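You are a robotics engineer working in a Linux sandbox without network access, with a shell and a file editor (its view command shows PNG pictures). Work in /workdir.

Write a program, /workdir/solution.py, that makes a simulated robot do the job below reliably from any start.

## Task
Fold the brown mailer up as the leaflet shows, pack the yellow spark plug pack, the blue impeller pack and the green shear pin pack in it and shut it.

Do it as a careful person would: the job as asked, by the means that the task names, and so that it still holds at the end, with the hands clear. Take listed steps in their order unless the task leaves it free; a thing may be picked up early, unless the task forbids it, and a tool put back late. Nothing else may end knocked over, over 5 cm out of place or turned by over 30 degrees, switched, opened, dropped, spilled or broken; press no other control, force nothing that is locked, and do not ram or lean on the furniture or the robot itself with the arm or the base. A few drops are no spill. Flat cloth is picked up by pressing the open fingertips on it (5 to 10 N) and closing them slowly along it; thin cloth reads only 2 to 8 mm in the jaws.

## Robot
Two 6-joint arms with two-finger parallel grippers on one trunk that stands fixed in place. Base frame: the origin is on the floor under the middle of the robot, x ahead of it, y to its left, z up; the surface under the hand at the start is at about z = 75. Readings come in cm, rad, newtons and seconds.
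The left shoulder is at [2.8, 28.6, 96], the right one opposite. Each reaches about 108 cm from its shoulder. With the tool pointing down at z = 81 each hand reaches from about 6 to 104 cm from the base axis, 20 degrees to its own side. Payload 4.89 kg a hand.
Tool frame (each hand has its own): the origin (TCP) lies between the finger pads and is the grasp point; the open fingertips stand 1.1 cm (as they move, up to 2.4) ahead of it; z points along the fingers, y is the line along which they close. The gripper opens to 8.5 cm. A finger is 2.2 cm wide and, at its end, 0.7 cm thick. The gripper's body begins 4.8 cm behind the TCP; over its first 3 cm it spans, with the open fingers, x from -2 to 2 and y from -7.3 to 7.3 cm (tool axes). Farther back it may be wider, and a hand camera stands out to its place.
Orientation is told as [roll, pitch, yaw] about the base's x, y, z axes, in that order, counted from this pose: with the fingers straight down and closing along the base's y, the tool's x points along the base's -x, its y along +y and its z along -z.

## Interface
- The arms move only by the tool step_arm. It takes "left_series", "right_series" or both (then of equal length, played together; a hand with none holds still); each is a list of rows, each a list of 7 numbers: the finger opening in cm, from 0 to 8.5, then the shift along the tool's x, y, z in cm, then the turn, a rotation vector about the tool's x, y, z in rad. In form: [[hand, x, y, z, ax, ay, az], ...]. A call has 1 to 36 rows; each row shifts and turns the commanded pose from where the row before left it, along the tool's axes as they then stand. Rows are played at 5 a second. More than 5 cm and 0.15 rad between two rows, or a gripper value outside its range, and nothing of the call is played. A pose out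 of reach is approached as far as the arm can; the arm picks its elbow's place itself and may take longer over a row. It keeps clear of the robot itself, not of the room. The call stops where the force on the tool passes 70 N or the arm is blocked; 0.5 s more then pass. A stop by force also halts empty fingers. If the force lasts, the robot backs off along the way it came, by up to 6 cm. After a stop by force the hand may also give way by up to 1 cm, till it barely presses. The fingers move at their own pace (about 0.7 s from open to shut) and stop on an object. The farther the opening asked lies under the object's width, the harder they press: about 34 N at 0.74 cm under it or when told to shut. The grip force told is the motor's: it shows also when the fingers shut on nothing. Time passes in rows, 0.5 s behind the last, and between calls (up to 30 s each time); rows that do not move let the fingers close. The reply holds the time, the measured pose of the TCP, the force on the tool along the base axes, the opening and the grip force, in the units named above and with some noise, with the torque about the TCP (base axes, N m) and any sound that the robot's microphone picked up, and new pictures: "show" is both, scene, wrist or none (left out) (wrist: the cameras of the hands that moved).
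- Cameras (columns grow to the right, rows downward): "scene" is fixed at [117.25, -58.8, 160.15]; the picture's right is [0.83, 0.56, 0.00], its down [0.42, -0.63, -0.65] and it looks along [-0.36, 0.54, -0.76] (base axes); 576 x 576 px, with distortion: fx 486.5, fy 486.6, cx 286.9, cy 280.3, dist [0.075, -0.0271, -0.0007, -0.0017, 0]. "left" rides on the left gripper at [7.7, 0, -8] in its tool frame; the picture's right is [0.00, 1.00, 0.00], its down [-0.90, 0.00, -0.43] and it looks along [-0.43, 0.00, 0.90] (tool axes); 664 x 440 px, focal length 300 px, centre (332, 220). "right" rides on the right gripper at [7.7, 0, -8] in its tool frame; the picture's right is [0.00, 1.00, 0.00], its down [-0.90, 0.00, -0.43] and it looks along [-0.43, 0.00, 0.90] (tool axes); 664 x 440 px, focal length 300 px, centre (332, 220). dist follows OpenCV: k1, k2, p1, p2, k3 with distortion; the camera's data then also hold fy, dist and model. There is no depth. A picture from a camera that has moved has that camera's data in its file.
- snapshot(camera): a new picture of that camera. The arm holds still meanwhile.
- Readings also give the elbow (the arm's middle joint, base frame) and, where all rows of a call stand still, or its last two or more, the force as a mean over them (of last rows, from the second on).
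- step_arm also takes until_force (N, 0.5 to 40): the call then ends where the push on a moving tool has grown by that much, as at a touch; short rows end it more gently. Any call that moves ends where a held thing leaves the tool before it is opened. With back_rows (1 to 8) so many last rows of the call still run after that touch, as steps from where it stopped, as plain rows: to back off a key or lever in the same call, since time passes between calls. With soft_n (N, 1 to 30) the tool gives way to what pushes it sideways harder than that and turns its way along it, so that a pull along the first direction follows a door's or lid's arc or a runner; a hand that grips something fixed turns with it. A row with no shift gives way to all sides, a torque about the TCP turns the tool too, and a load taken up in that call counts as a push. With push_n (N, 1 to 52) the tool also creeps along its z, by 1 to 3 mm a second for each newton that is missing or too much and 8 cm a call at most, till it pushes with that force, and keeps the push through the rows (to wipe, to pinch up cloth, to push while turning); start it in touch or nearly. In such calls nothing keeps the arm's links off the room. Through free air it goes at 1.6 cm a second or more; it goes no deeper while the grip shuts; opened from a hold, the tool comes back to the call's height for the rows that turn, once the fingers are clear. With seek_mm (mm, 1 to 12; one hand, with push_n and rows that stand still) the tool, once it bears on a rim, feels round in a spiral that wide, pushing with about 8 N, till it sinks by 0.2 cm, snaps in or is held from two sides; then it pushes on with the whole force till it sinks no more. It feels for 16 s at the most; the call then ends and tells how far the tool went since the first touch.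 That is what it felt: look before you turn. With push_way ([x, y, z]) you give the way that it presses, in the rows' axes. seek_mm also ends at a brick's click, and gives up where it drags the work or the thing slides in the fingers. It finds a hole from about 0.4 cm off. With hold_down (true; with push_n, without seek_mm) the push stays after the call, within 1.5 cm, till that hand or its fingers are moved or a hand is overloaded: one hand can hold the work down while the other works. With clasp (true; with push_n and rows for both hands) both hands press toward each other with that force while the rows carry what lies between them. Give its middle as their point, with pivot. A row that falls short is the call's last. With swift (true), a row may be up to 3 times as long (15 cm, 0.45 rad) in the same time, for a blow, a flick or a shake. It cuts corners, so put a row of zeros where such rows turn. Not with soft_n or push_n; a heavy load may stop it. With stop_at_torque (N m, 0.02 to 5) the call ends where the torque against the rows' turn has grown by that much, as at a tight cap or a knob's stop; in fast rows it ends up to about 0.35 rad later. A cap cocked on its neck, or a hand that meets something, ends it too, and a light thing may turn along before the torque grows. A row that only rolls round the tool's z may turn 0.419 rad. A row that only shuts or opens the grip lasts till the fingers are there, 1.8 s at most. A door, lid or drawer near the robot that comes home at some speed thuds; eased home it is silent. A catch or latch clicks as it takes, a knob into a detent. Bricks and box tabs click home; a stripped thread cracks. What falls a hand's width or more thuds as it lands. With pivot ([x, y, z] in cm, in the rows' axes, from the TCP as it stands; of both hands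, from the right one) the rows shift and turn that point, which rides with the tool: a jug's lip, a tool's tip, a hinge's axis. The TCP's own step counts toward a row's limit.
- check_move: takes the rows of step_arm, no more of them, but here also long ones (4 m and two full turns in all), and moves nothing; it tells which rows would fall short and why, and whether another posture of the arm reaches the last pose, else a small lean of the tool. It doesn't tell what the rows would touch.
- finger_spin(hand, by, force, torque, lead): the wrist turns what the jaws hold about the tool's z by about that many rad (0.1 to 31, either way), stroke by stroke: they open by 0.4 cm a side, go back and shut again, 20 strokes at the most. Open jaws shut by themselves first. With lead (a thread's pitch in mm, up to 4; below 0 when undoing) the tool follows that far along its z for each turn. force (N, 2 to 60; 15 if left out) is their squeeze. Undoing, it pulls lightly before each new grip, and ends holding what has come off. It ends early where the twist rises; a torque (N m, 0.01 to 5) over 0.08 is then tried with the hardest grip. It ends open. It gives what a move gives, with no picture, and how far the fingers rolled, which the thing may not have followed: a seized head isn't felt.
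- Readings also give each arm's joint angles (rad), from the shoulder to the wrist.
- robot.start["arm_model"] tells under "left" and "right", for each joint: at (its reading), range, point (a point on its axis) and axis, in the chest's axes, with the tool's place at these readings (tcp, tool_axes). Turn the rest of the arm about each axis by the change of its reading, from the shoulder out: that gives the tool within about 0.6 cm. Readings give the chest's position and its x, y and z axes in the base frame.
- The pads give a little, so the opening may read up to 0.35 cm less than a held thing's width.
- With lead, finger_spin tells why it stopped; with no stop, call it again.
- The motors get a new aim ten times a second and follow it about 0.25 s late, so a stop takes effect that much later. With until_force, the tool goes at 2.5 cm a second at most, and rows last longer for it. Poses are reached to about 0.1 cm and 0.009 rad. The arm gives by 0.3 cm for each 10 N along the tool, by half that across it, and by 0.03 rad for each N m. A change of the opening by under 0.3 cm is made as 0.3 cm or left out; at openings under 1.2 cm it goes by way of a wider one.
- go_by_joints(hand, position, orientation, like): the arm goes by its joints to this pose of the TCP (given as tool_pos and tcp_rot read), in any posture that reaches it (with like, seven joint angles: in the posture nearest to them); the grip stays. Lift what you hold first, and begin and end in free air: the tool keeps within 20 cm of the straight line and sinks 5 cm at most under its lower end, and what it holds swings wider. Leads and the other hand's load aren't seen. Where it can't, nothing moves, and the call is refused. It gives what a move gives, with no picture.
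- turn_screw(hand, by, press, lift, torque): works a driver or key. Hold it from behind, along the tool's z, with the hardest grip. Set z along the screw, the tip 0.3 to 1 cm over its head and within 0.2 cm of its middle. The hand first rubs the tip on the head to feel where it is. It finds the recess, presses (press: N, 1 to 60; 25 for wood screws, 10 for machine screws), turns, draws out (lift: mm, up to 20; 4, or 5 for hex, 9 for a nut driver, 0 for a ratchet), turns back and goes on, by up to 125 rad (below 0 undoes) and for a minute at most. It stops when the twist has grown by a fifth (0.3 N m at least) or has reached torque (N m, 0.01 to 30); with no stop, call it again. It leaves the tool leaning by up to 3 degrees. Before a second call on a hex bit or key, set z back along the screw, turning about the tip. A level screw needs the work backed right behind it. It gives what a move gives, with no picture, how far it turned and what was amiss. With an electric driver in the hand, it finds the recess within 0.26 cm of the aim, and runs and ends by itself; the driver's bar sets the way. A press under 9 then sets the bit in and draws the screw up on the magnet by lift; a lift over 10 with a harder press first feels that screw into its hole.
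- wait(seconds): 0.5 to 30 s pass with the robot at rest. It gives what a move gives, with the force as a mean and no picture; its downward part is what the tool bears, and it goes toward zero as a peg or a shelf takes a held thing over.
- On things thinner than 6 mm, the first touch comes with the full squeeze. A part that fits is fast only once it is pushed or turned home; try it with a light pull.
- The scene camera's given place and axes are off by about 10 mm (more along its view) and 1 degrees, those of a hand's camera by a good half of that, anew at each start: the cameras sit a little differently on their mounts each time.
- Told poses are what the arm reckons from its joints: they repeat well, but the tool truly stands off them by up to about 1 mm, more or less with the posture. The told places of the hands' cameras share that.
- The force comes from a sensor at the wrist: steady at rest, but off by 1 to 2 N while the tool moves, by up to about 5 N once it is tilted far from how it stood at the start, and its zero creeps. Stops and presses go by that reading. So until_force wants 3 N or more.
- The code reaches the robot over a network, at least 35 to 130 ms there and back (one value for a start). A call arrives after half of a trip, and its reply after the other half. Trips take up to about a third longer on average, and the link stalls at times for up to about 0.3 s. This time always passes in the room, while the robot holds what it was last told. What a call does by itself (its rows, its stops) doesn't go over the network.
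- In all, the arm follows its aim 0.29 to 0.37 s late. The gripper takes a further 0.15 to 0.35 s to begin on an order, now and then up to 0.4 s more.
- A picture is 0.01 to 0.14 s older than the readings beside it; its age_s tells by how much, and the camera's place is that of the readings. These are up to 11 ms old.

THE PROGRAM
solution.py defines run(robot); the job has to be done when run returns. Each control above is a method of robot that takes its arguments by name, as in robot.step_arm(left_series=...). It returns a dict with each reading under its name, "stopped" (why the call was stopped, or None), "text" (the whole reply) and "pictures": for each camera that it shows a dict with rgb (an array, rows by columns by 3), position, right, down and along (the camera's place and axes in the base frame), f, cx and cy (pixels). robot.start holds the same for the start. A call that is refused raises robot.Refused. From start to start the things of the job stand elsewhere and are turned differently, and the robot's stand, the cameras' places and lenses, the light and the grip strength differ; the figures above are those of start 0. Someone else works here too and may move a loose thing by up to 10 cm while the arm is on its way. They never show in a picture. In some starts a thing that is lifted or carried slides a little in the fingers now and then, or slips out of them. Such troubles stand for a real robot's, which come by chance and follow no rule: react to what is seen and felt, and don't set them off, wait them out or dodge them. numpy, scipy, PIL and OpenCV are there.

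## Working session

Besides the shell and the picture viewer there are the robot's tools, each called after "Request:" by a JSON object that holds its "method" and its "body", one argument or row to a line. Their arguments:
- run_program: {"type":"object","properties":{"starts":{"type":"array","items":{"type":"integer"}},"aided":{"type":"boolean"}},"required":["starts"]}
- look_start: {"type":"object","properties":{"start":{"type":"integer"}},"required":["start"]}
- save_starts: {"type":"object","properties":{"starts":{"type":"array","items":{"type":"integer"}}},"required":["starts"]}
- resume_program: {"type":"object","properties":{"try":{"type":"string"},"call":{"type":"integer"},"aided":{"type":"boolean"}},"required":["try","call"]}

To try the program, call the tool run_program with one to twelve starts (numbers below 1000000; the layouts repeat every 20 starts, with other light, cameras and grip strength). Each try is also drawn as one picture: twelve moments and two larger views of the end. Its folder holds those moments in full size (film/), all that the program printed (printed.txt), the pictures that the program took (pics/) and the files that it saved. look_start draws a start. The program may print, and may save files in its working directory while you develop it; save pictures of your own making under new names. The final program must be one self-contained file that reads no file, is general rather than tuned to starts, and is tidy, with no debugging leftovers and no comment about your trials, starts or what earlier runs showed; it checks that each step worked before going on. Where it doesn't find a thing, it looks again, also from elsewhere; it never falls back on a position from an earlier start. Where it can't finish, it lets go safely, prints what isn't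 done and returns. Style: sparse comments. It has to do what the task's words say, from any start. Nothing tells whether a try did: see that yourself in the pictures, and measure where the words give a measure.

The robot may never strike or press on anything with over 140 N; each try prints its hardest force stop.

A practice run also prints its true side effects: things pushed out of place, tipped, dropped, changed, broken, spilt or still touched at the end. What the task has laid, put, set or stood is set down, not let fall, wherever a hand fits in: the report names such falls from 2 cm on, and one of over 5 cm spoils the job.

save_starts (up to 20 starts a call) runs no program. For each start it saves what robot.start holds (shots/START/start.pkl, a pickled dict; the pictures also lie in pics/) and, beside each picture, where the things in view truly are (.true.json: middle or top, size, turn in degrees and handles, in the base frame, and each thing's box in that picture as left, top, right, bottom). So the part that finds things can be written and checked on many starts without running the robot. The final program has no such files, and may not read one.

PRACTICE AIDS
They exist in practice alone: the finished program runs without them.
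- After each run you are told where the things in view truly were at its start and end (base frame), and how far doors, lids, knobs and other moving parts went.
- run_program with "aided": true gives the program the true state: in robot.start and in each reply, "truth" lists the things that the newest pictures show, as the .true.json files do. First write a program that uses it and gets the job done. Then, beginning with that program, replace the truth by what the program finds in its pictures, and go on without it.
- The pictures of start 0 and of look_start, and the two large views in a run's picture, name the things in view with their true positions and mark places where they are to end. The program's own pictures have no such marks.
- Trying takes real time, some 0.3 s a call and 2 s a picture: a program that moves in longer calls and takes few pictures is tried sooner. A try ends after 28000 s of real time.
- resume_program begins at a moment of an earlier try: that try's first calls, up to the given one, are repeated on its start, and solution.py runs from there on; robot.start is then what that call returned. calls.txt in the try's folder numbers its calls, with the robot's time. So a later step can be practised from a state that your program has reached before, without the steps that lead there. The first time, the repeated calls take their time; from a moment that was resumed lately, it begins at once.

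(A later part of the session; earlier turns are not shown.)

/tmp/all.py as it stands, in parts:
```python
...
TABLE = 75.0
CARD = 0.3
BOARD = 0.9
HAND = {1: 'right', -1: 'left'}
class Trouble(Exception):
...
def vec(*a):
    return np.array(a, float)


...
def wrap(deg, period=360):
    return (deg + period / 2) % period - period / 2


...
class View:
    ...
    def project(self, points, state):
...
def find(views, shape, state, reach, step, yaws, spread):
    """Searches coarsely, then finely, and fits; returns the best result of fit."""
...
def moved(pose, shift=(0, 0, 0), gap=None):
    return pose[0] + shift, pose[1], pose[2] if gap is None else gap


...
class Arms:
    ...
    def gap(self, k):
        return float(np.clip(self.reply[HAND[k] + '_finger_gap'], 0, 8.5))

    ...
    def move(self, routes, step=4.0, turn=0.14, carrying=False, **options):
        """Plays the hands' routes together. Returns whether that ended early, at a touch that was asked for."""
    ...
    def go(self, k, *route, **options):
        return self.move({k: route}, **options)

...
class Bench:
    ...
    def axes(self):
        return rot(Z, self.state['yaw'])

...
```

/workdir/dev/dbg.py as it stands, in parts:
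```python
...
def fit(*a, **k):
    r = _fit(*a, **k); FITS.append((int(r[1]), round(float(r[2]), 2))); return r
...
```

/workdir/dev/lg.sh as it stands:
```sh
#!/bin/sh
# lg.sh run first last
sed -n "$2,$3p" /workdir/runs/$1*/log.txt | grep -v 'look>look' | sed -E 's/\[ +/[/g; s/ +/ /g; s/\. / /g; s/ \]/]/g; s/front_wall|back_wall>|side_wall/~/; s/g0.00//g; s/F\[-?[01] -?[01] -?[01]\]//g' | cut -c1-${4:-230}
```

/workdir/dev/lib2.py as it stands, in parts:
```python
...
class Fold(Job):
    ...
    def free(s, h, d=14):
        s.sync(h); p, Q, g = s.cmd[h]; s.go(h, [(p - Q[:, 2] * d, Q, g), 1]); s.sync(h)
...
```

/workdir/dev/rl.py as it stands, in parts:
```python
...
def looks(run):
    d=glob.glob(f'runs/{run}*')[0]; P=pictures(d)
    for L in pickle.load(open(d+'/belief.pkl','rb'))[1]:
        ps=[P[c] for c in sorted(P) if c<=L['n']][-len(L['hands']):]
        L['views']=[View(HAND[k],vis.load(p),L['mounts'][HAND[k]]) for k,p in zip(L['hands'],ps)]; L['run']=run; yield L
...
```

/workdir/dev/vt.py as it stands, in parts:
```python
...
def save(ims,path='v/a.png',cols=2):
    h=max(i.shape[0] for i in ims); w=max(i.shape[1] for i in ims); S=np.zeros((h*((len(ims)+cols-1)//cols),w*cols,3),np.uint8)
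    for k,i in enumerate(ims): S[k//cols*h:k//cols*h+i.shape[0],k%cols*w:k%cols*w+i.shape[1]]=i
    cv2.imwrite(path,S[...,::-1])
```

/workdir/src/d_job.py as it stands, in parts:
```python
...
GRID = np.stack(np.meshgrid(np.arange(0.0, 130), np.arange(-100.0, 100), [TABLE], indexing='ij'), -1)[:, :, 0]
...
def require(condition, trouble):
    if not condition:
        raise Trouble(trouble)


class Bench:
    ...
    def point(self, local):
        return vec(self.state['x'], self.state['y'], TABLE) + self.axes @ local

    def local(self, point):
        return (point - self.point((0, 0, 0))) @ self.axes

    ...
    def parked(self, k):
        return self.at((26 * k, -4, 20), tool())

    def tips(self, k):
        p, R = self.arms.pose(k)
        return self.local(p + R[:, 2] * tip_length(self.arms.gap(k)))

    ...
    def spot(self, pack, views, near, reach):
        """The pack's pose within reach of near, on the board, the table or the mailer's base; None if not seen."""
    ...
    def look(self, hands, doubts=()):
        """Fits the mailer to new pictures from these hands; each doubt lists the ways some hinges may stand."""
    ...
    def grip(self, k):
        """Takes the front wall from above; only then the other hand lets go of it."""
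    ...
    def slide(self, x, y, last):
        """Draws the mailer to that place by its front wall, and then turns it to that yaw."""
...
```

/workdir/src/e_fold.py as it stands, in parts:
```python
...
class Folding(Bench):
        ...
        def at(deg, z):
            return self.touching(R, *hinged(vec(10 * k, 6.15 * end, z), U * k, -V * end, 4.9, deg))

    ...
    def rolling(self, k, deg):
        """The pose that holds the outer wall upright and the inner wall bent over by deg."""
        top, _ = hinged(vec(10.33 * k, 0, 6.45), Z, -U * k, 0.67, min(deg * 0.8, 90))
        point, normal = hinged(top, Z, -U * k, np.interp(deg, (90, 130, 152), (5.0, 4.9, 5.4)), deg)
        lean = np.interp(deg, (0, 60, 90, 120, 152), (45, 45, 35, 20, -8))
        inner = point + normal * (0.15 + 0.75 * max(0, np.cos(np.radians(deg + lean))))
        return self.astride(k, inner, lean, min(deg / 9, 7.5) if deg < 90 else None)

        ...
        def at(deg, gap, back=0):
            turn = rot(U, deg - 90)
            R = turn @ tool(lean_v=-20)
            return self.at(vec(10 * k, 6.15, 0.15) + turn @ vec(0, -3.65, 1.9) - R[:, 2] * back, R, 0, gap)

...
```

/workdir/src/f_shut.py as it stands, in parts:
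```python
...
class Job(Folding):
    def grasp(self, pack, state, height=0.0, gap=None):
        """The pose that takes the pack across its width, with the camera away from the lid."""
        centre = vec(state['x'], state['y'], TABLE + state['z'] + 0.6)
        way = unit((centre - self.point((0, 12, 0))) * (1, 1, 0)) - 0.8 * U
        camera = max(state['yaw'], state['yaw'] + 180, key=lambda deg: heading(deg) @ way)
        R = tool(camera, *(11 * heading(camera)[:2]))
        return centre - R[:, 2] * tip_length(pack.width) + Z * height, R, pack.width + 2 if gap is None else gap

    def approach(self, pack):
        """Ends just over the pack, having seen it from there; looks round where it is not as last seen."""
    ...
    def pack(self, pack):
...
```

```bash
cd /workdir && dev/lg.sh 047 1 200 200 | awk '1' | cut -c1-200
```

```text
== 4 rolling the left side wall after call 141 t=276
142 277s ~>slide R[4.72 -5.9 3.33]g0.28 | front=90 back=82 RfrontE=90 RbackE=86 LfrontE=85 LbackE=83 x=50.2 y=17.9 yaw=-89.4 
143 280s ~ L[-15.95 -2.04 16.69] | 
 look 145 [(104, 0.91)] {'LfrontE': 5.0, 'LbackE': 6.9, 'x': 0.06, 'y': 0.08, 'yaw': 0.4}
146 283s ~ L[-26.07 0.02 12.07] | 
147 285s ~>tilt R[5.35 -6.24 5.65]g0.28 | front=85 Router=5 y=17.7 
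149 287s ~ R[5.52 -6.29 5.51]F[5 0 -1]g0.28 L[-20.81 -0.07 2.36]F[-7 0 1] | Ltop=2 Linner=2 x=50.1 y=17.4 
150 289s ~>lower R[4.61 -6.23 3.4]F[2 0 1]g0.28 | front=90 Router=1 Louter=17 Ltop=9 Linner=8 x=50.2 y=17.8 
151 291s ~ L[-11.45 -0.1 10.33] | LfrontE=89 LbackE=88 Louter=81 Ltop=6 Linner=6 
 look 153 [(91, 0.98), (91, 0.97), (91, 0.97)] {'x': 0.05, 'y': -0.11, 'yaw': 0.2}
154 295s ~ L[-7.8 -0.09 4.98]F[-1 0 2]g7.59 | LbackE=90 Louter=90 Ltop=60 Linner=25 
155 299s ~ L[-9.02 -0.14 2.16]g4.09 | back=84 Ltop=85 Linner=64 stopped in row 17 (left hand): the held thing left the tool; the commanded pose is now the measured one
156 300s ~ L[-8.98 0 2.12]F[-1 -2 1]g4.13 | 
157 304s ~>lock L[-10.05 0.07 1.9]F[-2 -2 9]g0.91 | Ltop=69 Linner=111 
158 306s ~>lock>square_back_wall>release>set_gap R[4.48 -6.23 3.48]g3.46 L[-10.02 0.07 1.9]F[-2 -2 5]g0.91 | 
159 307s ~>lock>square_back_wall>release R[6.81 -6.24 10.01]g3.46 L[-10.01 0.07 1.89]F[-2 -1 5]g0.91 | y=17.7 
160 310s ~>lock>square_back_wall R[10.06 1.85 7.5]g3.01 L[-9.98 0.04 1.88]F[0 -2 5]g0.91 | 
161 312s ~>lock>square_back_wall R[10.03 2.84 2.6]g3.01 L[-9.98 0.05 1.87]F[0 -3 8]g0.91 | 
162 313s ~>lock>square_back_wall>set_gap R[9.99 2.83 2.54]F[-2 0 0]g0.32 L[-9.97 0.05 1.87]F[0 -3 10]g0.91 | RbackE=90 
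163 316s ~>lock>square_back_wall R[10.01 2.57 2.12]F[1 -2 20]g0.28 L[-9.93 0.07 1.86]F[0 -1 8]g0.91 | back=91 
164 318s ~>lock R[10 2.57 2.12]F[0 -1 19]g0.28 L[-9.94 0.07 1.84]F[2 -3 23]g0.91 | Ltop=71 Linner=109 
165 319s ~>lock R[10 2.57 2.12]F[0 -1 20]g0.28 L[-9.92 0.11 1.51]F[2 -4 27]g0.91 | Ltop=73 Linner=107 
166 321s ~>lock R[10 2.58 2.11]F[0 -1 19]g0.28 L[-9.93 0.16 0.88]F[0 -2 29]g0.91 | Ltop=76 Linner=105 
167 322s ~>lock>relax R[10 2.58 2.11]F[1 -2 20]g0.28 L[-9.92 0.15 0.87]g0.91 | 
168 323s ~>lock>set_gap R[10 2.58 2.11]F[1 -2 20]g0.28 L[-9.91 0.11 0.94]g2.55 | Linner=103 
169 324s ~>lock R[9.99 2.58 2.11]F[1 -1 20]g0.28 L[-9.81 -0.02 8.49]g2.52 | 
170 326s ~>lock R[9.99 2.58 2.11]F[1 -1 20]g0.28 L[-9.8 -0 7.21] | 
171 328s ~>lock R[9.99 2.59 2.11]F[0 -1 20]g0.28 L[-9.78 -0.03 6.66]F[0 -3 13] | Ltop=80 Linner=99 heard: click, click
172 330s ~ R[9.99 2.59 2.11]F[1 -1 20]g0.28 L[-13.98 -2.02 16.01] | front=88 
173 331s ~>relax R[10 2.58 2.09]g2.48 | RbackE=86 
174 334s ~ R[22.03 -4.08 14.02] | 
 look 176 [(78, 0.96), (75, 0.99), (78, 0.99)] {'x': 0.07, 'y': -0.08, 'yaw': -0.3}
== 5 rolling the right side wall after call 176 t=335
177 338s ~>grip L[-16.01 -6.28 14.07]g3.99 | 
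 look 179 [(122, 0.92)] {'x': -0.01, 'y': -0.11, 'yaw': -0.2}
180 341s ~>grip L[-6.8 -6.35 9.99]g3.99 | 
181 342s ~>grip>clasp L[-4.52 -6.13 3.06]g3.99 | 
182 344s ~>grip>clasp>set_gap L[-4.47 -6.11 2.91]g0.28 | front=90 
183 345s ~>slide L[-4.39 -6.19 2.9]g0.28 | x=50.0 y=18.1 
184 347s ~ R[16.06 -2.04 17.98] | 
 look 186 [(127, 0.89)] {'x': 0.06, 'y': 0.15, 'yaw': -0.2}
187 350s ~ R[26.02 -0.06 11.99] | 
188 352s ~>tilt L[-4.89 -6.17 4.05]g0.28 | y=18.3 
190 354s ~ R[20.78 0.04 2.34]F[7 2 2] L[-5.16 -6.22 3.98]F[-6 -3 -1]g0.32 | Rtop=5 Rinner=5 y=18.8 
191 355s ~>lower L[-4.2 -6.15 2.97]F[-1 -1 2]g0.28 | Router=18 Rtop=8 Rinner=8 y=18.2 
192 358s ~ R[11.45 0.01 10.29] | RbackE=89 Router=83 Rtop=6 Rinner=5 
 look 194 [(81, 1.0), (81, 1.0), (82, 1.0)] {'x': 0.08, 'y': 0.37, 'yaw': -0.0}
195 362s ~ R[8.06 0.09 5.14]F[8 2 5]g7.88 L[-4.03 -6.23 2.93]F[-5 -2 0]g0.32 | Router=90 Rtop=75 Rinner=11 y=18.3 
196 366s ~ R[9.24 0.24 3.53]F[16 2 15]g7.84 L[-4.25 -6.27 2.89]F[-15 -3 -3]g0.32 | RfrontE=92 RbackE=91 Rtop=99 Rinner=37 y=18.7 
197 370s ~>lock R[9.95 0.01 2.79]F[-3 -1 4]g7.49 | RfrontE=90 Rinner=42 y=18.1 
198 374s ~>lock R[9.92 0 2.79]F[-2 0 4]g7.53 | RbackE=90 
199 377s ~>lock R[9.89 -0 2.79]F[-1 0 4]g7.53 | 
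TROUBLE the inner wall is not down
200 379s withdraw>relax R[9.88 -0 3.17]g8.50 | Router=88 Rtop=93 Rinner=35 
201 382s withdraw R[9.89 -0.06 20.87]g8.50 | Rinner=23 
202 384s withdraw>relax L[-3.91 -6.21 2.89]g2.27 | 
203 387s withdraw L[-6.67 -6.21 19.76]g2.27 | RbackE=88 Router=52 Rtop=58 
204 390s withdraw R[25.96 -4.1 19.91] L[-25.95 -3.94 20.07] | 
 look 207 BAD [(146, 0.98), (196, 0.97), (191, 0.97)] {'Rtop': -11.0, 'Rinner': 18.5, 'x': 0.09, 'y': 0.02, 'yaw': -0.3}
208 395s ~>grip L[-15.94 -6.33 14.02]g3.99 | 
 look 210 [(179, 0.94)] {'x': -0.06, 'y': -0.1, 'yaw': -0.0}
211 397s ~>grip L[-6.73 -6.33 10.06]g3.99 | 
212 399s ~>grip>clasp L[-4.53 -6.19 3.04]g3.99 | 
213 400s ~>grip>clasp>set_gap L[-4.47 -6.19 2.89]g0.28 | 
214 401s ~>slide L[-4.39 -6.18 2.89]g0.28 | 
215 403s ~ R[15.99 -2.1 17.83] | 
 look 217 [(104, 1.0)] {'x': 0.04, 'y': 0.14, 'yaw': -0.3}
218 408s ~ R[7.76 -0.05 4.76]g7.56 | RbackE=89 Router=83 Rtop=69 Rinner=26 
219 412s ~ R[8.7 0.01 2.22]g4.13 | Router=90 Rtop=99 Rinner=45 stopped in row 15 (right hand): the held thing left the tool; the commanded pose is now the measured one
220 413s ~ R[8.99 0.01 2.13]F[0 -1 3]g4.09 | Rinner=49 
221 417s ~>lock R[10.07 0.04 1.95]F[4 -1 8]g0.91 | Rtop=71 Rinner=109 
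222 418s ~>lock R[10.09 0.05 1.89]F[6 -4 22]g0.94 | Rtop=78 Rinner=102 
223 420s ~>lock R[10.08 0.08 1.61]F[8 -5 29]g0.94 | Rtop=80 Rinner=100 heard: click, click
224 421s ~>lock>relax R[10.1 0.08 1.62]g0.94 | 
225 422s ~>lock>set_gap R[10.1 0.09 1.67]g2.55 | Rinner=99 
226 423s ~>lock R[9.8 -0.04 8.46]g2.55 | 
227 424s ~ R[14.05 -2.02 15.98] | 
 look 229 [(79, 1.0), (79, 1.0), (79, 1.0)] {'x': 0.1, 'y': 0.27, 'yaw': -0.3}
== 6 packing the green shear pin pack after call 229 t=425
230 427s pack>release>set_gap L[-4.05 -6.27 3]g3.46 | 
231 428s pack>release L[-6.45 -6.28 9.56]g3.46 | 
232 431s pack R[26.01 -4.04 19.99] L[-26.02 -3.91 20.04] | 
 look 235 [(160, 0.88)] {'x': 0.09, 'y': 0.08, 'yaw': -0.2}
236 436s pack>approach R[40.67 10.03 13.83]g6.16 | 
 spot 237 green [(66, 1.0), (66, 1.0), (66, 1.0), (8, 0.18)] [-0.07 0.16 0.02 0.21] ('true', array([40.71, 9.98, 1.9]), 4, 0)
238 438s pack>approach R[40.68 9.95 6.85]g6.16 | 
 spot 239 green [(63, 0.97), (63, 0.97), (62, 0.97), (26, 0.72)] [-0.1 0.11 -0.03 0.48] ('true', array([37.92, 8.77, 1.9]), 6, 0)
240 440s pack>approach R[37.86 8.7 13.81]g6.16 | 
 spot 241 green [(65, 0.98), (65, 0.98), (16, 0.26), (8, 0.18)] [-0.09 0.1 0.01 0.39] ('true', array([37.92, 8.77, 1.9]), 6, 0)
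242 441s pack>approach R[37.87 8.7 6.83]g6.16 | 
 spot 243 green [(62, 0.97), (64, 0.97), (60, 0.94), (6, 0.13)] [-0.11 0.09 -0.03 0.21] ('true', array([37.92, 8.77, 1.9]), 6, 0)
244 442s pack R[37.88 8.69 5.26]g6.16 | 
245 444s pack R[37.93 8.63 1.8]g6.16 | 
246 446s pack>set_gap R[37.86 8.63 1.46]g4.20 | 
247 451s pack R[8.38 -1.72 9.38]g3.39 | stopped in row 20 (right hand): the held thing left the tool; the commanded pose is now the measured one
TROUBLE stopped in row 20 (right hand): the held thing left the tool; the commanded pose is now the measured one
248 452s withdraw>relax R[8.36 -1.79 9.67]g5.39 | 
249 454s withdraw R[8.36 -3.32 20.02]g5.42 | 
250 455s withdraw>relax L[-26.22 -3.85 20.02] | 
251 457s withdraw R[26.01 -3.98 19.92] L[-26.05 -3.98 19.99] | 
 look 254 [(178, 0.97)] {'x': 0.1, 'y': 0.1, 'yaw': -0.4}
255 462s pack>approach R[37.9 8.81 13.83]g6.19 | 
 spot 256 green [(0, 0.0), (0, 0.0), (0, 0.0), (0, 0.0), (0, 0.0)] None ('true', array([16.98, -2.16, 1]), -90, 0)
257 466s pack>approach R[24 0.04 22.02] | 
 spot 258 green [(47, 0.73), (45, 0.7), (46, 0.72), (12, 0.21), (64, 1.0)] [0.08 0.21 -0.04 0.08] ('true', array([16.98, -2.16, 1]), -90, 0)
259 468s pack>approach R[16.82 -2.12 12.89]g6.19 | 
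 spot 260 green [(48, 0.73), (47, 0.71), (46, 0.7), (7, 0.14), (62, 0.94)] [0.04 0.22 -0.02 -0.31] ('true', array([16.98, -2.16, 1]), -90, 0)
261 470s pack>approach R[16.8 -2.11 5.92]g6.19 | 
 spot 262 green [(21, 0.33), (23, 0.35), (20, 0.32), (25, 0.45), (26, 0.47)] [-1.37 -1.16 0 -89.45] ('true', array([16.98, -2.16, 1]), -90, 0)
263 473s pack R[18.18 -3.42 4.42]g6.19 | 
264 475s pack R[18.22 -3.44 2.15]g6.19 | stopped in row 7 (right hand): the force on the tool changed by as much as was asked; the commanded pose now lies on the row's line, as far along as the tool g
TROUBLE a finger landed on something
end {'front': 90.0, 'back': 90.7, 'lid': 0.3, 'flap': -0.0, 'RfrontE': 89.6, 'RbackE': 89.6, 'Rwing': 0.8, 'Router': 89.6, 'Rtop': 80.5, 'Rinner': 98.8, 'LfrontE': 89.6, 'LbackE': 89.6, 'Lwing': 0.9, 
```

View /workdir/runs/047_start3/film.png

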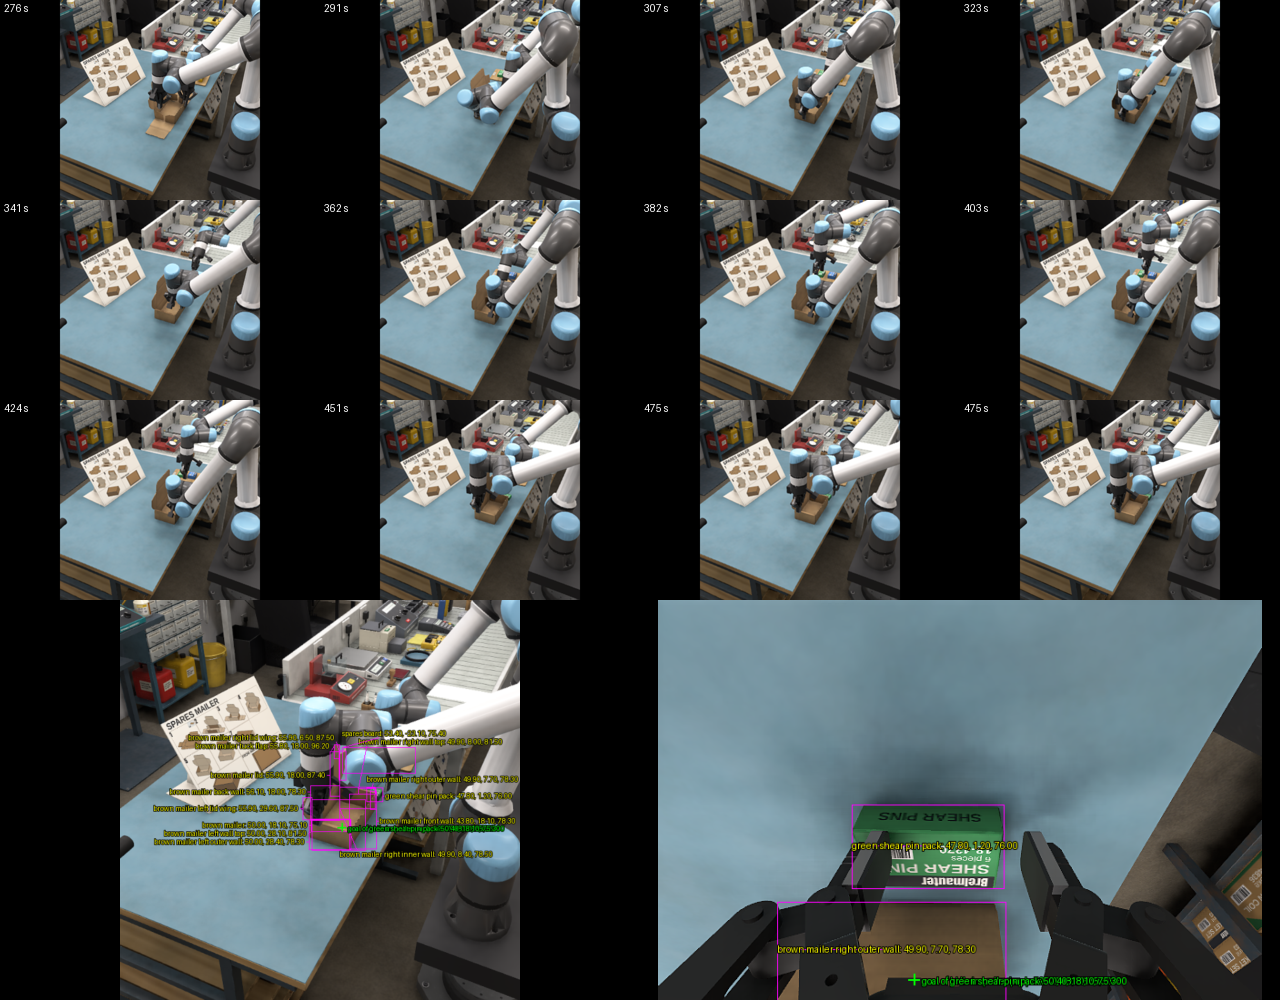

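```bash
cd /workdir/runs/047_start3 && ls . film pics | head -70; sed -n 190,200p calls.txt | cut -c1-400
```

```text
.:
belief.pkl
calls.txt
film
film.png
log.txt
pics
printed.txt
solution.py

film:
00_276s.png
01_291s.png
02_307s.png
03_323s.png
04_341s.png
05_362s.png
06_382s.png
07_403s.png
08_424s.png
09_451s.png
10_475s.png
11_475s.png

pics:
173_left.json
173_left.png
177_left.json
177_left.png
180_left.json
180_left.png
186_left.json
186_left.png
211_left.json
211_left.png
214_left.json
214_left.png
222_right.json
222_right.png
225_right.json
225_right.png
230_right.json
230_right.png
244_right.json
244_right.png
245_left.json
245_left.png
248_left.json
248_left.png
256_right.json
256_right.png
269_right.json
269_right.png
274_right.json
274_right.png
275_left.json
275_left.png
277_right.json
277_right.png
279_right.json
279_right.png
281_right.json
281_right.png
283_right.json
283_right.png
294_right.json
294_right.png
295_left.json
295_left.png
297_right.json
190 353.7 s step_arm
191 354.9 s step_arm
192 357.6 s step_arm
193 358.5 s step_arm
194 358.5 s snapshot
195 362.2 s step_arm
196 366.3 s step_arm
197 370.0 s step_arm
198 373.7 s step_arm
199 377.4 s step_arm
200 378.9 s step_arm
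```

```bash
cd /workdir/runs/047_start3 && python3 -c "
from PIL import Image
a=Image.open('film/05_362s.png'); print(a.size)
b=Image.open('pics/256_right.png')
w,h=a.size
c=a.crop((int(w*.4),int(h*.25),int(w*.8),int(h*.65))).resize((660,660),Image.LANCZOS)
o=Image.new('RGB',(1324,660)); o.paste(c,(0,0)); o.paste(b,(660,0)); o.save('/tmp/v.png')"
```

```text
(640, 400)
```

View /tmp/v.png

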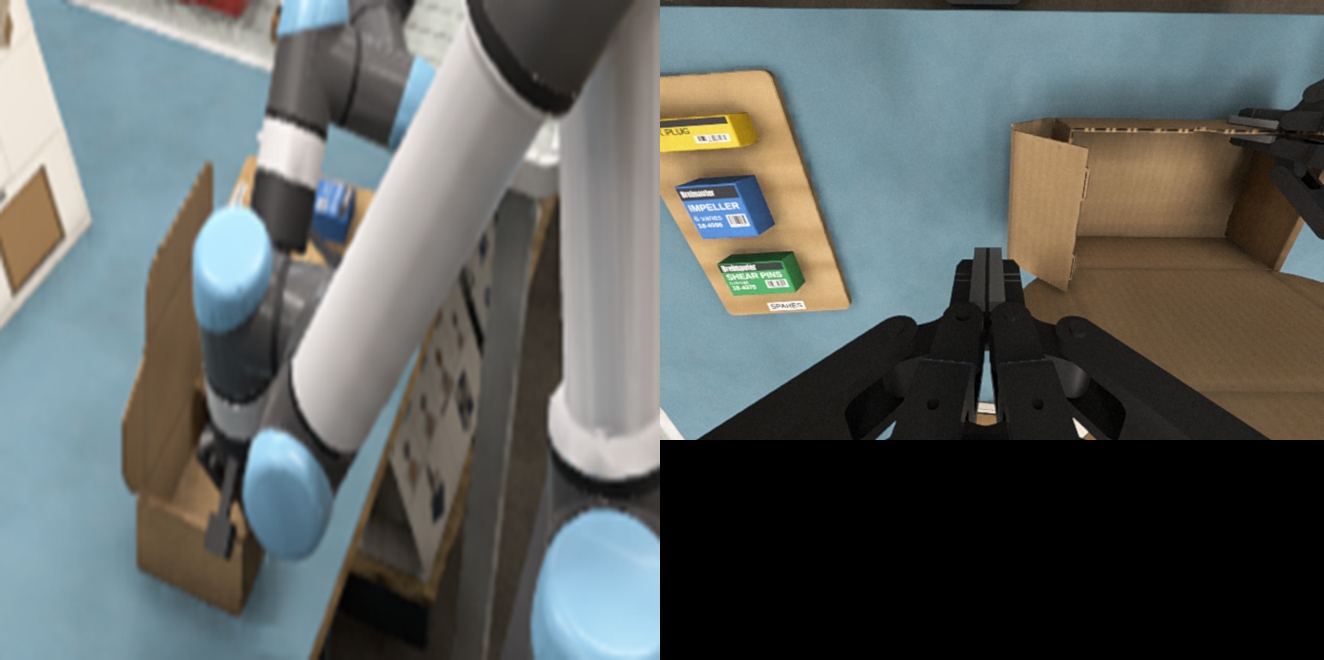

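```bash
cd /workdir && cat dev/rl.py; ls runs/*/belief.pkl; cat runs/047_start3/pics/256_right.json | head -c 900; grep -h survey runs/04*/printed.txt
```

```text
"""Replays the looks of runs offline: rl.py run... [-d n]"""
import sys, os, pickle, glob, json; sys.path.insert(0,'dev')
exec(''.join(open(f'src/{n}').read() for n in sorted(os.listdir('src'))))
import vis
np.set_printoptions(precision=2, suppress=True, linewidth=200)
exec('def draw'+open('dev/vt.py').read().split('def draw')[1])
def short(n): return n.replace('left ', 'L').replace('right ', 'R').replace(' wall', '').replace('lid wing', 'wing').replace('tuck ', '').replace(' ear', 'E').replace('wall ', '')
def pictures(d):
    calls=[int(l.split()[0]) for l in open(d+'/calls.txt') if 'snapshot' in l]
    pics=[p for p in sorted(glob.glob(d+'/pics/*.png')) if not os.path.basename(p).startswith('000')]
    return dict(zip(calls[::-1],pics[::-1]))
def looks(run):
    d=glob.glob(f'runs/{run}*')[0]; P=pictures(d)
    for L in pickle.load(open(d+'/belief.pkl','rb'))[1]:
        ps=[P[c] for c in sorted(P) if c<=L['n']][-len(L['hands']):]
        L['views']=[View(HAND[k],vis.load(p),L['mounts'][HAND[k]]) for k,p in zip(L['hands'],ps)]; L['run']=run; yield L
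class A:
    def __init__(s,views): s.v={v.camera:v for v in views}
    def view(s,c): return s.v[c]
def replay(L,doubts=None):
    b=Job.__new__(Job); b.arms=A(L['views']); b.move=lambda *a:None; b.state=dict(L['prior'])
    try: b.look(L['hands'],L['doubts'] if doubts is None else doubts); ok=True
    except Trouble: ok=False
    return b.state,ok
if __name__=='__main__':
    E=[]
    for run in [a for a in sys.argv[1:] if a[0]=='0']:
        for L in looks(run):
            st,ok=replay(L); t=L['true']
            if 'x' not in t: continue
            e=vec(*[st[k]-t[k] for k in('x','y','yaw')]); E.append(e); big={short(h):round(st[h]-v) for h,v in t.items() if h in Mailer.HINGES and abs(st[h]-v)>6}
            if '-v' in sys.argv or not ok or big or np.any(abs(e)>(.25,.25,1)): print(run,L['n'],L['hands'],'' if ok else 'FAIL',e,big)
    E=np.array(E); print(len(E),'rms',np.sqrt((E**2).mean(0)),'max',abs(E).max(0))
runs/045_start3/belief.pkl
runs/046_start3/belief.pkl
runs/047_start3/belief.pkl
{"position": [40.08, 2.07, 103.25], "right": [-0.0019, 1.0, 0.0014], "down": [0.9003, 0.0011, 0.4352], "along": [0.4352, 0.0021, -0.9003], "f": 300.5, "cx": 332.0, "cy": 220.0, "age_s": 0.023}survey [(128, 0.9), (124, 0.9), (123, 0.87)] [-0.03  0.12 -0.19] [-0.07  0.29 -0.95  0.12 -0.22  0.04] [-0.14 -0.48  0.55 -0.24 -0.37  0.27]
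```

```bash
cd /workdir && cat > dev/tip.py <<'E'
import sys; sys.argv=['x']; exec(open('dev/rl.py').read().split("if __name__")[0])
from PIL import Image
crops=[]
for L in looks('045'):
    for v in L['views']:
        R=np.column_stack([-0.9*v.axes[1]-0.435*v.axes[2], v.axes[0], -0.435*v.axes[1]+0.9*v.axes[2]])
        p=v.position+R@(-6.6,0,10.4); pr=v.project(p[None],{})[0]
        dark=(v.light<75)&~v.card&~v.table&(abs(v.red)<0.25)
        col=dark[225:290,300:364]; rows_=np.flatnonzero(col.sum(1)>12)
        if len(rows_):
            r=rows_[0]; c=np.flatnonzero(col[min(r+4,64)]); print(L['n'],v.camera,pr,'seen',300+(c[0]+c[-1])/2,225+r,'w',c[-1]-c[0])
        if len(crops)<12: crops.append(cv2.resize(np.ascontiguousarray(v.lens['rgb'][215:315,282:382]),None,fx=3,fy=3))
Image.fromarray(np.vstack([np.hstack(crops[i:i+4]) for i in (0,4,8)])).save('/tmp/v.png')
E
python3 dev/tip.py
```

```text
15 right [326.12 242.7 ] seen 327.5 249 w 23
15 left [328.3 264.3] seen 328.5 287 w 57
21 right [326.14 242.7 ] seen 327.5 249 w 23
31 right [326.11 242.7 ] seen 327.5 249 w 23
36 right [326.14 242.68] seen 327.5 249 w 23
48 right [326.13 242.68] seen 327.5 249 w 25
61 right [326.11 242.72] seen 323.0 250 w 14
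61 left [328.26 264.33] seen 328.0 273 w 32
71 right [326.12 242.69] seen 324.5 253 w 19
79 right [326.12 242.69] seen 327.5 260 w 51Traceback (most recent call last):
  File "/workdir/dev/tip.py", line 11, in <module>
    r=rows_[0]; c=np.flatnonzero(col[min(r+4,64)]); print(L['n'],v.camera,pr,'seen',300+(c[0]+c[-1])/2,225+r,'w',c[-1]-c[0])
                                                                                         ~^^^
IndexError: index 0 is out of bounds for axis 0 with size 0
```

View /tmp/v.png

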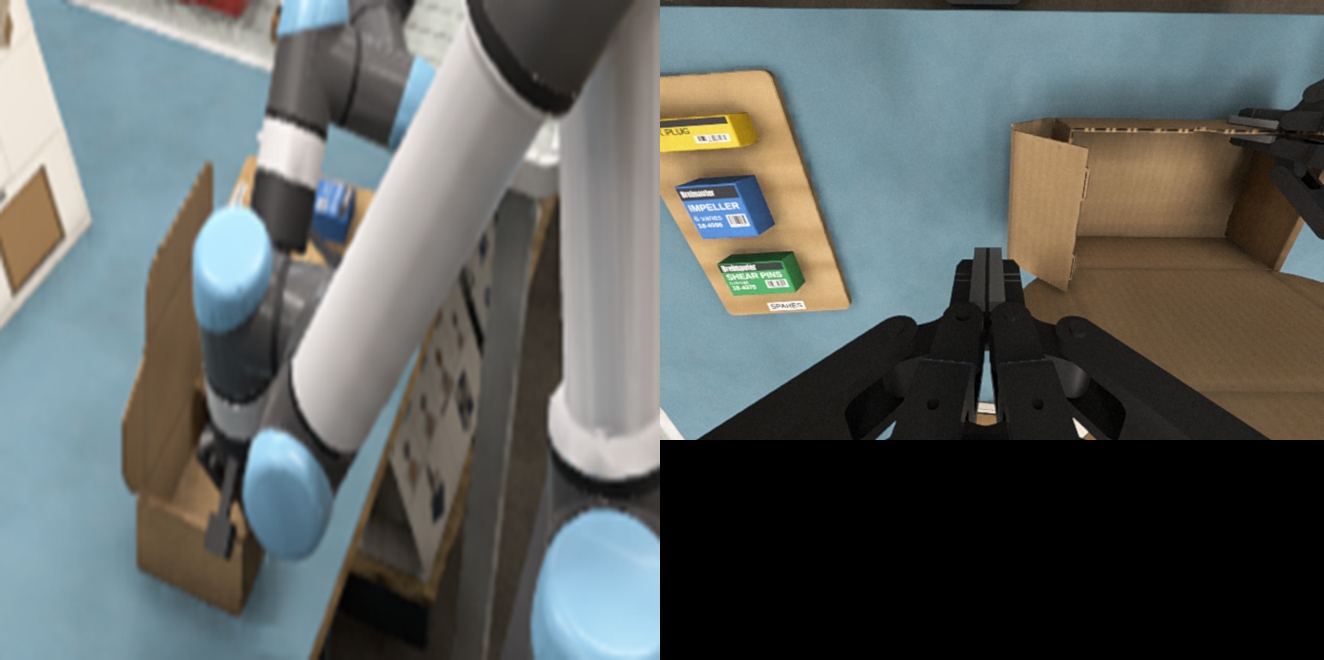

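```bash
cd /workdir && cat > dev/ed.py <<'E'
class Ed:
    def __init__(s,p): s.p='/workdir/src/'+p; s.s=open(s.p).read()
    def __call__(s,a,b):
        assert s.s.count(a)==1,(a,s.s.count(a)); s.s=s.s.replace(a,b); open(s.p,'w').write(s.s)
    def between(s,a,b,new):
        i=s.s.index(a); j=s.s.index(b,i); s.s=s.s[:i]+new+s.s[j:]; open(s.p,'w').write(s.s)
E
python3 - <<'E'
import sys; sys.path.insert(0,'dev'); from ed import Ed
e=Ed('e_fold.py')
e("min(deg / 9, 7.5) if deg < 90 else None","np.interp(deg, (0, 24, 72, 88), (0, 8.2, 8.2, 7.6)) if deg < 90 else None")
e("(5.0, 4.9, 5.4)","(5.1, 5.2, 5.4)")
e("self.at(out * 25.5 + Z * 2.3, R), 1, self.at(out * 20.6 + Z * 2.3, R)","self.at(out * 25.5 + Z * 1.9, R), 1, self.at(out * 21.5 + Z * 1.9, R)")
e("self.go(k, *[self.rolling(k, deg) for deg in range(8, 89, 8)])","self.go(k, *[self.rolling(k, deg) for deg in (6, 12, 18, 24, 24, *range(32, 89, 8))])")
e=Ed('d_job.py')
e.between("        state = {'x': near['x'], 'y': near['y'], 'z': BOARD","        return state if agree > 18","""        state = {'x': near['x'], 'y': near['y'], 'z': near['z'], 'yaw': 0}
        spread = {'x': 1, 'y': 1, 'yaw': 15, 'z': 0.05}
        state = find(views, pack, state, reach, 1.5, range(0, 180, 30), spread)[0]
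        place = vec(state['x'], state['y'], TABLE)
        cell = np.clip(np.round(place - GRID[0, 0])[:2].astype(int), 0, np.array(self.free.shape) - 1)
        level = CARD if np.all(abs(self.local(place)) < (10, 6, 1)) else 0 if self.free[tuple(cell)] else BOARD
        state, agree, share = fit(views, pack, {**state, 'z': level}, spread)
""")
e("self.spot(pack, views, state, 54)","self.spot(pack, views, {**state, 'z': BOARD}, 54)")
e=Ed('f_shut.py')
e("{'x': x, 'y': y}, 36)","{'x': x, 'y': y, 'z': 0}, 36)")
e("""            stays = seen and np.hypot(seen['x'] - state['x'], seen['y'] - state['y']) < 2
""","""            stays = seen and max(abs(seen['x'] - state['x']), abs(seen['y'] - state['y']),
                                 abs(wrap(seen['yaw'] - state['yaw'], 180)) / 8) < 1.5
""")
e.between("        state = self.approach(pack)\n","        self.go(1, self.grasp(pack, state, 3.5))","""        state = self.approach(pack)
        place = self.local(vec(state['x'], state['y'], TABLE))
        if 10 < place[0] < 18.5 and abs(place[1]) < 12:
            self.go(1, moved(self.arms.aim[1], Z * 12), self.parked(1))
            self.grip(-1)
            self.slide(*self.point(U * (place[0] - 21))[:2], self.state['yaw'])
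            self.packs[pack] = None
            raise Trouble(f'the {pack.name} lay too near the box')
""")
e.between("        boxed = abs(self.local(self.picked[0])[0]) < 10","        require(self.tips(1)[2] < 2.4","""        halt = (u, -1.5, 4) if abs(place[0]) < 10 else (20, -2, 5.5)
        self.go(1, moved(self.picked, Z * 2), moved(self.picked, Z * 4), at(*halt), 1, carrying=True)
        require(self.arms.gap(1) > squeeze + 0.3, f'the {pack.name} slipped out')
        x, y, z = self.point(halt - Z * 0.6)
        held = {'x': x, 'y': y, 'z': z - TABLE, 'yaw': self.state['yaw'] + 90}
        seen, agree, _ = find(self.look([1, -1])[:1], pack, held, 3, 1, [held['yaw']], {'x': 1, 'y': 1, 'z': 0.5, 'yaw': 1})
        v = 0.35 - (self.axes[:2, 1] @ (seen['x'] - x, seen['y'] - y) if agree > 15 else 0)
        over = [at(18.5, v, 9), at(u + 1, v, 9), at(u, v, 8.5)] if halt[0] > 10 else []
        self.go(1, *over, 1, *[at(u, v, z) for z in (7, 5.5, 4.2, 3.2) if z < 4 or over], carrying=True)
        self.go(1, at(u, v, 0.5), step=0.3, until_force=4, carrying=True)
""")
e("""        self.move({k: [self.parked(k)] for k in HAND})
            self.look([1, -1])
        state = self.approach""","""        self.move({k: [self.parked(k)] for k in HAND})
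        state = self.approach""")
E
python3 dev/mock.py 3 2>&1 | tail -8; ./mk.sh dev/dbg.py dev/opt.py
```

```text
rolling the right side wall t=304 calls=129 shots=31 [ 51.99  18.   -90.07]
packing the green shear pin pack t=339 calls=146 shots=36 [ 52.    18.   -90.12]
packing the yellow spark plug pack t=368 calls=160 shots=41 [ 52.02  18.01 -90.1 ]
packing the blue impeller pack t=395 calls=174 shots=47 [ 52.03  18.02 -90.1 ]
setting the box ready t=413 calls=185 shots=50 [  62.01   16.   -106.01]
bending the wings t=439 calls=195 shots=54 [  61.98   16.01 -105.99]
bending the tuck flap t=462 calls=202 shots=56 [  61.98   16.04 -105.99]
shutting the lid t=489 calls=210 shots=58 [  61.97   16.04 -106.  ]
```

Request:
{"method": "resume_program", "body": {
  "try": "045_start3",
  "call": 141,
  "aided": true
}}

```text
start 3: the program ran to its end; ended at 403 s after 75 calls; force stops 0; side effects: none; picture: runs/048_start3/film.png
truly, at the start (base frame, cm): brown mailer middle [52.9, 18.7, 75.1], turned -90.0 degrees; yellow spark plug pack middle [45.0, -23.7, 77.1], turned 94.0 degrees; brown mailer inside top [53.3, 18.7, 75.3], turned -90.0 degrees; blue impeller pack middle [51.9, -23.2, 77.2], turned 94.0 degrees; green shear pin pack middle [59.9, -22.6, 76.9], turned 94.0 degrees; brown mailer back wall middle [62.2, 18.7, 75.1], turned to -0.0 degrees (shut 90.0, open 0.0); brown mailer right outer wall middle [53.0, 5.2, 75.1], turned to 0.0 degrees (shut 90.0, open 0.0); brown mailer front wall middle [43.6, 18.6, 75.1], turned to 0.0 degrees (shut 90.0, open 0.0); brown mailer right back ear middle [62.2, 6.0, 75.1], turned to 0.0 degrees (shut 90.0, open 0.0); brown mailer right wall top middle [53.0, 1.7, 75.1], turned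 to 0.0 degrees (shut 90.0, open 0.0); brown mailer right front ear middle [43.8, 5.9, 75.1], turned to -0.0 degrees (shut 90.0, open 0.0); brown mailer left outer wall middle [52.8, 32.2, 75.1], turned to 0.0 degrees (shut 90.0, open 0.0); brown mailer right inner wall middle [53.1, -1.7, 75.1], turned to 0.0 degrees (shut 90.0, open 0.0); brown mailer lid middle [71.4, 18.8, 75.1], turned to 0.0 degrees (shut 90.0, open 0.0); brown mailer left back ear middle [62.0, 31.5, 75.1], turned to 0.0 degrees (shut 90.0, open 0.0); spares board middle [53.4, -23.1, 75.4], turned 94.0 degrees
truly, at the end (base frame, cm): brown mailer middle [50.0, 17.9, 75.1], turned -90.0 degrees; yellow spark plug pack middle [45.0, -23.7, 77.1], turned 94.0 degrees; brown mailer inside top [50.4, 17.9, 75.3], turned -90.0 degrees; brown mailer left lid wing middle [56.6, 29.5, 87.5], turned to -1.4 degrees (shut 90.0, open 0.0); brown mailer left inner wall middle [50.1, 29.2, 81.8], turned to 65.7 degrees (shut 90.0, open 0.0); brown mailer left wall top middle [50.1, 32.2, 80.4], turned to 44.0 degrees (shut 90.0, open 0.0); brown mailer left front ear middle [46.4, 28.2, 78.3], turned to 85.1 degrees (shut 90.0, open 0.0); brown mailer left outer wall middle [50.1, 30.2, 77.6], turned to 51.5 degrees (shut 90.0, open 0.0); brown mailer right inner wall middle [50.0, -2.5, 75.3], turned to 1.1 degrees (shut 90.0, open 0.0); brown mailer right lid wing middle [56.5, 6.4, 87.5], turned to 1.2 degrees (shut 90.0, open 0.0); brown mailer left back ear middle [53.5, 28.1, 78.2], turned to 85.7 degrees (shut 90.0, open 0.0); brown mailer tuck flap middle [56.8, 17.9, 96.2], turned to -0.0 degrees (shut 90.0, open 0.0); brown mailer right wall top middle [50.0, 0.9, 75.2], turned to 1.0 degrees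 (shut 90.0, open 0.0); brown mailer lid middle [56.5, 17.9, 87.4], turned to 0.1 degrees (shut 90.0, open 0.0); brown mailer right front ear middle [46.4, 7.9, 78.3], turned to 89.4 degrees (shut 90.0, open 0.0); brown mailer right outer wall middle [50.0, 4.4, 75.2], turned to 0.3 degrees (shut 90.0, open 0.0)
truly, parts that move: brown mailer back wall turns from 90 (shut) to 0 (open) degrees: -0 at the start, -0 to 92.2 on the way, 88.4 at the end; brown mailer right outer wall turns from 90 (shut) to 0 (open) degrees: 0 at the start, 0 to 5.1 on the way, 0.3 at the end; brown mailer front wall turns from 90 (shut) to 0 (open) degrees: 0 at the start, 0 to 90.1 on the way, 86.2 at the end; brown mailer right back ear turns from 90 (shut) to 0 (open) degrees: 0 at the start, 0 to 90.7 on the way, 86.2 at the end; brown mailer right wall top turns from 90 (shut) to 0 (open) degrees: 0 at the start, 0 to 1.1 on the way, 1 at the end; brown mailer right front ear turns from 90 (shut) to 0 (open) degrees: -0 at the start, -0 to 89.5 on the way, 89.4 at the end; brown mailer left outer wall turns from 90 (shut) to 0 (open) degrees: 0 at the start, 0 to 90.4 on the way, 51.5 at the end; brown mailer right inner wall turns from 90 (shut) to 0 (open) degrees: 0 at the start, 0 to 1.4 on the way, 1.1 at the end
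== 4 rolling the left side wall after call 141 t=276
TROUBLE the tabs did not click
TROUBLE the tabs did not click
end {'front': 86.2, 'back': 88.4, 'lid': 0.1, 'flap': -0.0, 'RfrontE': 89.4, 'RbackE': 86.2, 'Rwing': 1.2, 'Router': 0.3, 'Rtop': 1.0, 'Rinner': 1.1, 'LfrontE': 85.1, 'LbackE': 85.7, 'Lwing': -1.4, 'Louter': 51.5, 'Ltop': 44.0, 'Linner': 65.7, 'x': np.float64(50.0), 'y': np.float64(17.9), 'yaw': np.float64(-90.0)}
```

```bash
cd /workdir; dev/lg.sh 048 5 200 190 | grep -v "grip>\|withdraw"
```

```text
 look 145 [(104, 0.91)] {'LfrontE': 5.0, 'LbackE': 6.9, 'x': 0.06, 'y': 0.08, 'yaw': 0.4}
146 283s ~ L[-26.06 0.02 12.07] | 
147 285s ~>tilt R[5.32 -6.22 5.65]g0.28 | front=85 Router=5 y=17.7 
149 287s ~ L[-21.61 -0.13 1.99] | 
150 288s ~>lower R[4.62 -6.29 3.34]g0.28 | front=90 Router=1 Louter=14 Ltop=7 Linner=6 y=17.8 
151 291s ~ L[-11.47 -0.08 10.37] | LfrontE=89 LbackE=88 Louter=81 
 look 153 [(91, 0.98), (91, 0.97), (92, 0.98)] {'x': 0.05, 'y': -0.12, 'yaw': -0.2}
154 296s ~ L[-7.81 -0.1 4.92]F[-1 0 2]g7.66 | LbackE=91 Louter=90 Ltop=58 Linner=29 
155 300s ~ L[-9.07 -0.1 2.12]g4.13 | Ltop=81 Linner=69 
156 304s ~>lock L[-10.08 -0.06 1.9]F[-1 -1 6]g0.91 | back=84 Ltop=67 Linner=113 
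157 305s ~>lock>square_back_wall>release>set_gap R[4.44 -6.21 3.43]g3.46 | 
158 306s ~>lock>square_back_wall>release R[6.82 -6.15 9.95]g3.46 L[-10.07 -0.1 1.9]F[-2 -2 6]g0.91 | 
159 309s ~>lock>square_back_wall R[9.93 1.73 7.49]g3.01 L[-10.06 -0.1 1.89]F[0 -2 5]g0.91 | 
160 311s ~>lock>square_back_wall R[9.95 2.74 2.62]g3.01 | 
161 313s ~>lock>square_back_wall>set_gap R[9.92 2.75 2.55]g0.32 L[-10.06 -0.09 1.88]F[0 -2 7]g0.91 | RbackE=90 
162 316s ~>lock>square_back_wall R[9.92 2.49 2.09]F[1 -2 17]g0.28 L[-10.03 -0.1 1.87]F[0 0 4]g0.91 | back=91 
163 317s ~>lock R[9.92 2.49 2.09]F[0 0 17]g0.28 L[-10.03 -0.1 1.86]F[2 -2 21]g0.91 | 
164 319s ~>lock R[9.92 2.5 2.09]F[0 0 17]g0.28 L[-10.05 -0.04 1.59]F[2 -4 30]g0.91 | Ltop=69 Linner=111 
165 320s ~>lock R[9.92 2.5 2.09]F[0 0 17]g0.28 L[-10.05 0.02 0.99]F[1 -3 31]g0.91 | 
166 321s ~>lock>relax R[9.9 2.5 2.09]F[1 -1 18]g0.32 L[-10.02 -0.06 1.09]F[2 1 0]g0.91 | x=50.1 
167 322s ~>lock>set_gap R[9.9 2.5 2.09]F[0 -1 18]g0.28 L[-10.1 -0.17 1.16]g2.55 | Linner=104 
168 324s ~>lock R[9.88 2.49 2.08]F[1 -1 17]g0.28 L[-9.91 -0.2 8.55]g2.52 | Louter=89 Ltop=66 Linner=96 
169 326s ~>lock R[9.88 2.5 2.07]F[1 -1 18]g0.28 L[-9.84 -0.13 7.25] | Linner=89 
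170 328s ~>lock R[9.87 2.5 2.08]F[1 -1 18]g0.28 L[-9.87 -0.13 6.75]F[0 -3 13] | Ltop=73 Linner=76 
171 330s ~>lock R[9.87 2.51 2.08]F[0 0 17]g0.28 L[-9.85 -0.14 6.67]F[-1 -5 25] | Ltop=79 Linner=70 
172 331s ~>lock R[9.88 2.51 2.08]F[0 1 17]g0.28 L[-9.86 -0.14 6.66]F[-2 -8 36] | 
173 333s ~ R[9.88 2.5 2.07]F[2 -1 18]g0.28 L[-14.04 -2.14 16.13] | front=87 Ltop=63 Linner=71 
174 334s ~>relax R[9.87 2.46 2.04]g2.48 | back=88 RbackE=86 Ltop=43 Linner=67 
175 337s ~ R[21.9 -4.07 14.03] | LfrontE=85 LbackE=86 Louter=51 
TROUBLE the tabs did not click
 look 183 [(196, 0.88), (262, 0.93), (267, 0.94)] {'LfrontE': 4.9, 'x': 0.06, 'y': 0.1, 'yaw': -0.2}
184 349s ~>grip R[15.97 -6.38 14.06]g3.99 | 
 look 186 [(169, 0.97)] {'front': 5.8, 'x': -0.32, 'y': 0.1, 'yaw': 0.7}
187 351s ~>grip R[6.71 -6.42 9.96]g3.99 | 
190 356s ~>slide R[4.39 -6.28 2.87]g0.28 | back=86 LbackE=84 x=49.9 y=18.0 yaw=-90.0 
191 357s ~ L[-16.03 -2.07 18.01] | 
 look 193 [(99, 1.0)] {'x': 0.1, 'y': 0.05, 'yaw': -0.0}
194 362s ~ L[-7.78 -0.09 4.88]F[-3 0 1]g7.66 | back=84 LfrontE=89 LbackE=87 Louter=76 y=17.9 
195 366s ~ L[-9.1 -0.13 2.08]g4.09 | LbackE=89 Louter=88 Ltop=57 Linner=96 stopped in row 17 (left hand): the held thing left the tool; the commanded pose is now the measured one
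196 367s ~ L[-8.96 0.04 2.08]g4.09 | x=50.0 
197 370s ~>lock L[-9.91 -0.02 1.7]F[0 -1 3]g0.91 | Louter=90 Ltop=64 Linner=116 
198 372s ~>lock>square_back_wall>release>set_gap R[4.39 -6.15 2.88]g3.46 | 
199 373s ~>lock>square_back_wall>release R[6.84 -6.17 9.49]g3.46 | 
200 376s ~>lock>square_back_wall R[10.02 1.25 7.15]g3.01 | 
201 378s ~>lock>square_back_wall R[10.04 2.64 2.34]g3.01 | 
202 379s ~>lock>square_back_wall>set_gap R[10.05 2.65 2.27]g0.32 | RbackE=90 
203 382s ~>lock>square_back_wall R[10.01 2.45 1.87]F[2 -4 14]g0.32 | back=91 
204 383s ~>lock R[10.02 2.45 1.87]F[2 -3 13]g0.32 L[-9.94 -0.02 1.61]F[-1 -4 17]g0.91 | Lwing=-2 Ltop=66 Linner=114 
205 385s ~>lock R[10.02 2.46 1.86]F[1 -3 12]g0.32 L[-9.93 0.05 1.32]F[2 -5 25]g0.91 | Ltop=67 Linner=113 
206 386s ~>lock R[10.02 2.46 1.86]F[2 -2 12]g0.32 L[-9.95 0.11 0.93]F[0 -4 32]g0.91 | Ltop=69 Linner=111 
207 387s ~>lock>relax R[10.01 2.46 1.86]F[2 -3 13]g0.32 L[-9.95 0.09 0.94]g0.91 | 
208 388s ~>lock>set_gap R[10.01 2.46 1.86]F[2 -3 13]g0.32 L[-9.93 0.08 1.02]g2.55 | Ltop=68 Linner=104 
209 390s ~>lock R[10 2.47 1.84]F[2 -2 12]g0.32 L[-9.81 -0.06 8.48]g2.52 | Louter=89 Ltop=65 Linner=85 
210 392s ~>lock R[9.99 2.48 1.84]F[1 -3 13]g0.32 L[-9.73 0.01 7.24] | Linner=80 
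211 394s ~>lock R[10 2.49 1.86]F[1 -2 13]g0.28 L[-9.7 -0.02 6.67]F[0 -3 15] | Ltop=74 Linner=68 
212 396s ~>lock R[10 2.49 1.85]F[0 -1 12]g0.28 L[-9.69 -0.02 6.55]F[3 -7 26] | Ltop=80 Linner=66 
213 397s ~>lock R[10 2.49 1.85]F[0 -1 12]g0.28 L[-9.69 -0.01 6.53]F[2 -6 33] | 
214 398s ~ R[9.97 2.47 1.8]F[1 -3 12]g0.32 L[-13.94 -2.07 15.95] | front=86 LfrontE=85 Ltop=44 
215 400s ~>relax R[9.97 2.46 1.81]g2.48 | back=88 RbackE=86 
216 403s ~ R[22 -4 13.99] | LbackE=86 Louter=52 
TROUBLE the tabs did not click
end {'front': 86.2, 'back': 88.4, 'lid': 0.1, 'flap': -0.0, 'RfrontE': 89.4, 'RbackE': 86.2, 'Rwing': 1.2, 'Router': 0.3, 'Rtop': 1.0, 'Rinner': 1.1, 'LfrontE': 85.1, 'LbackE': 85.7, 'Lwing'
```

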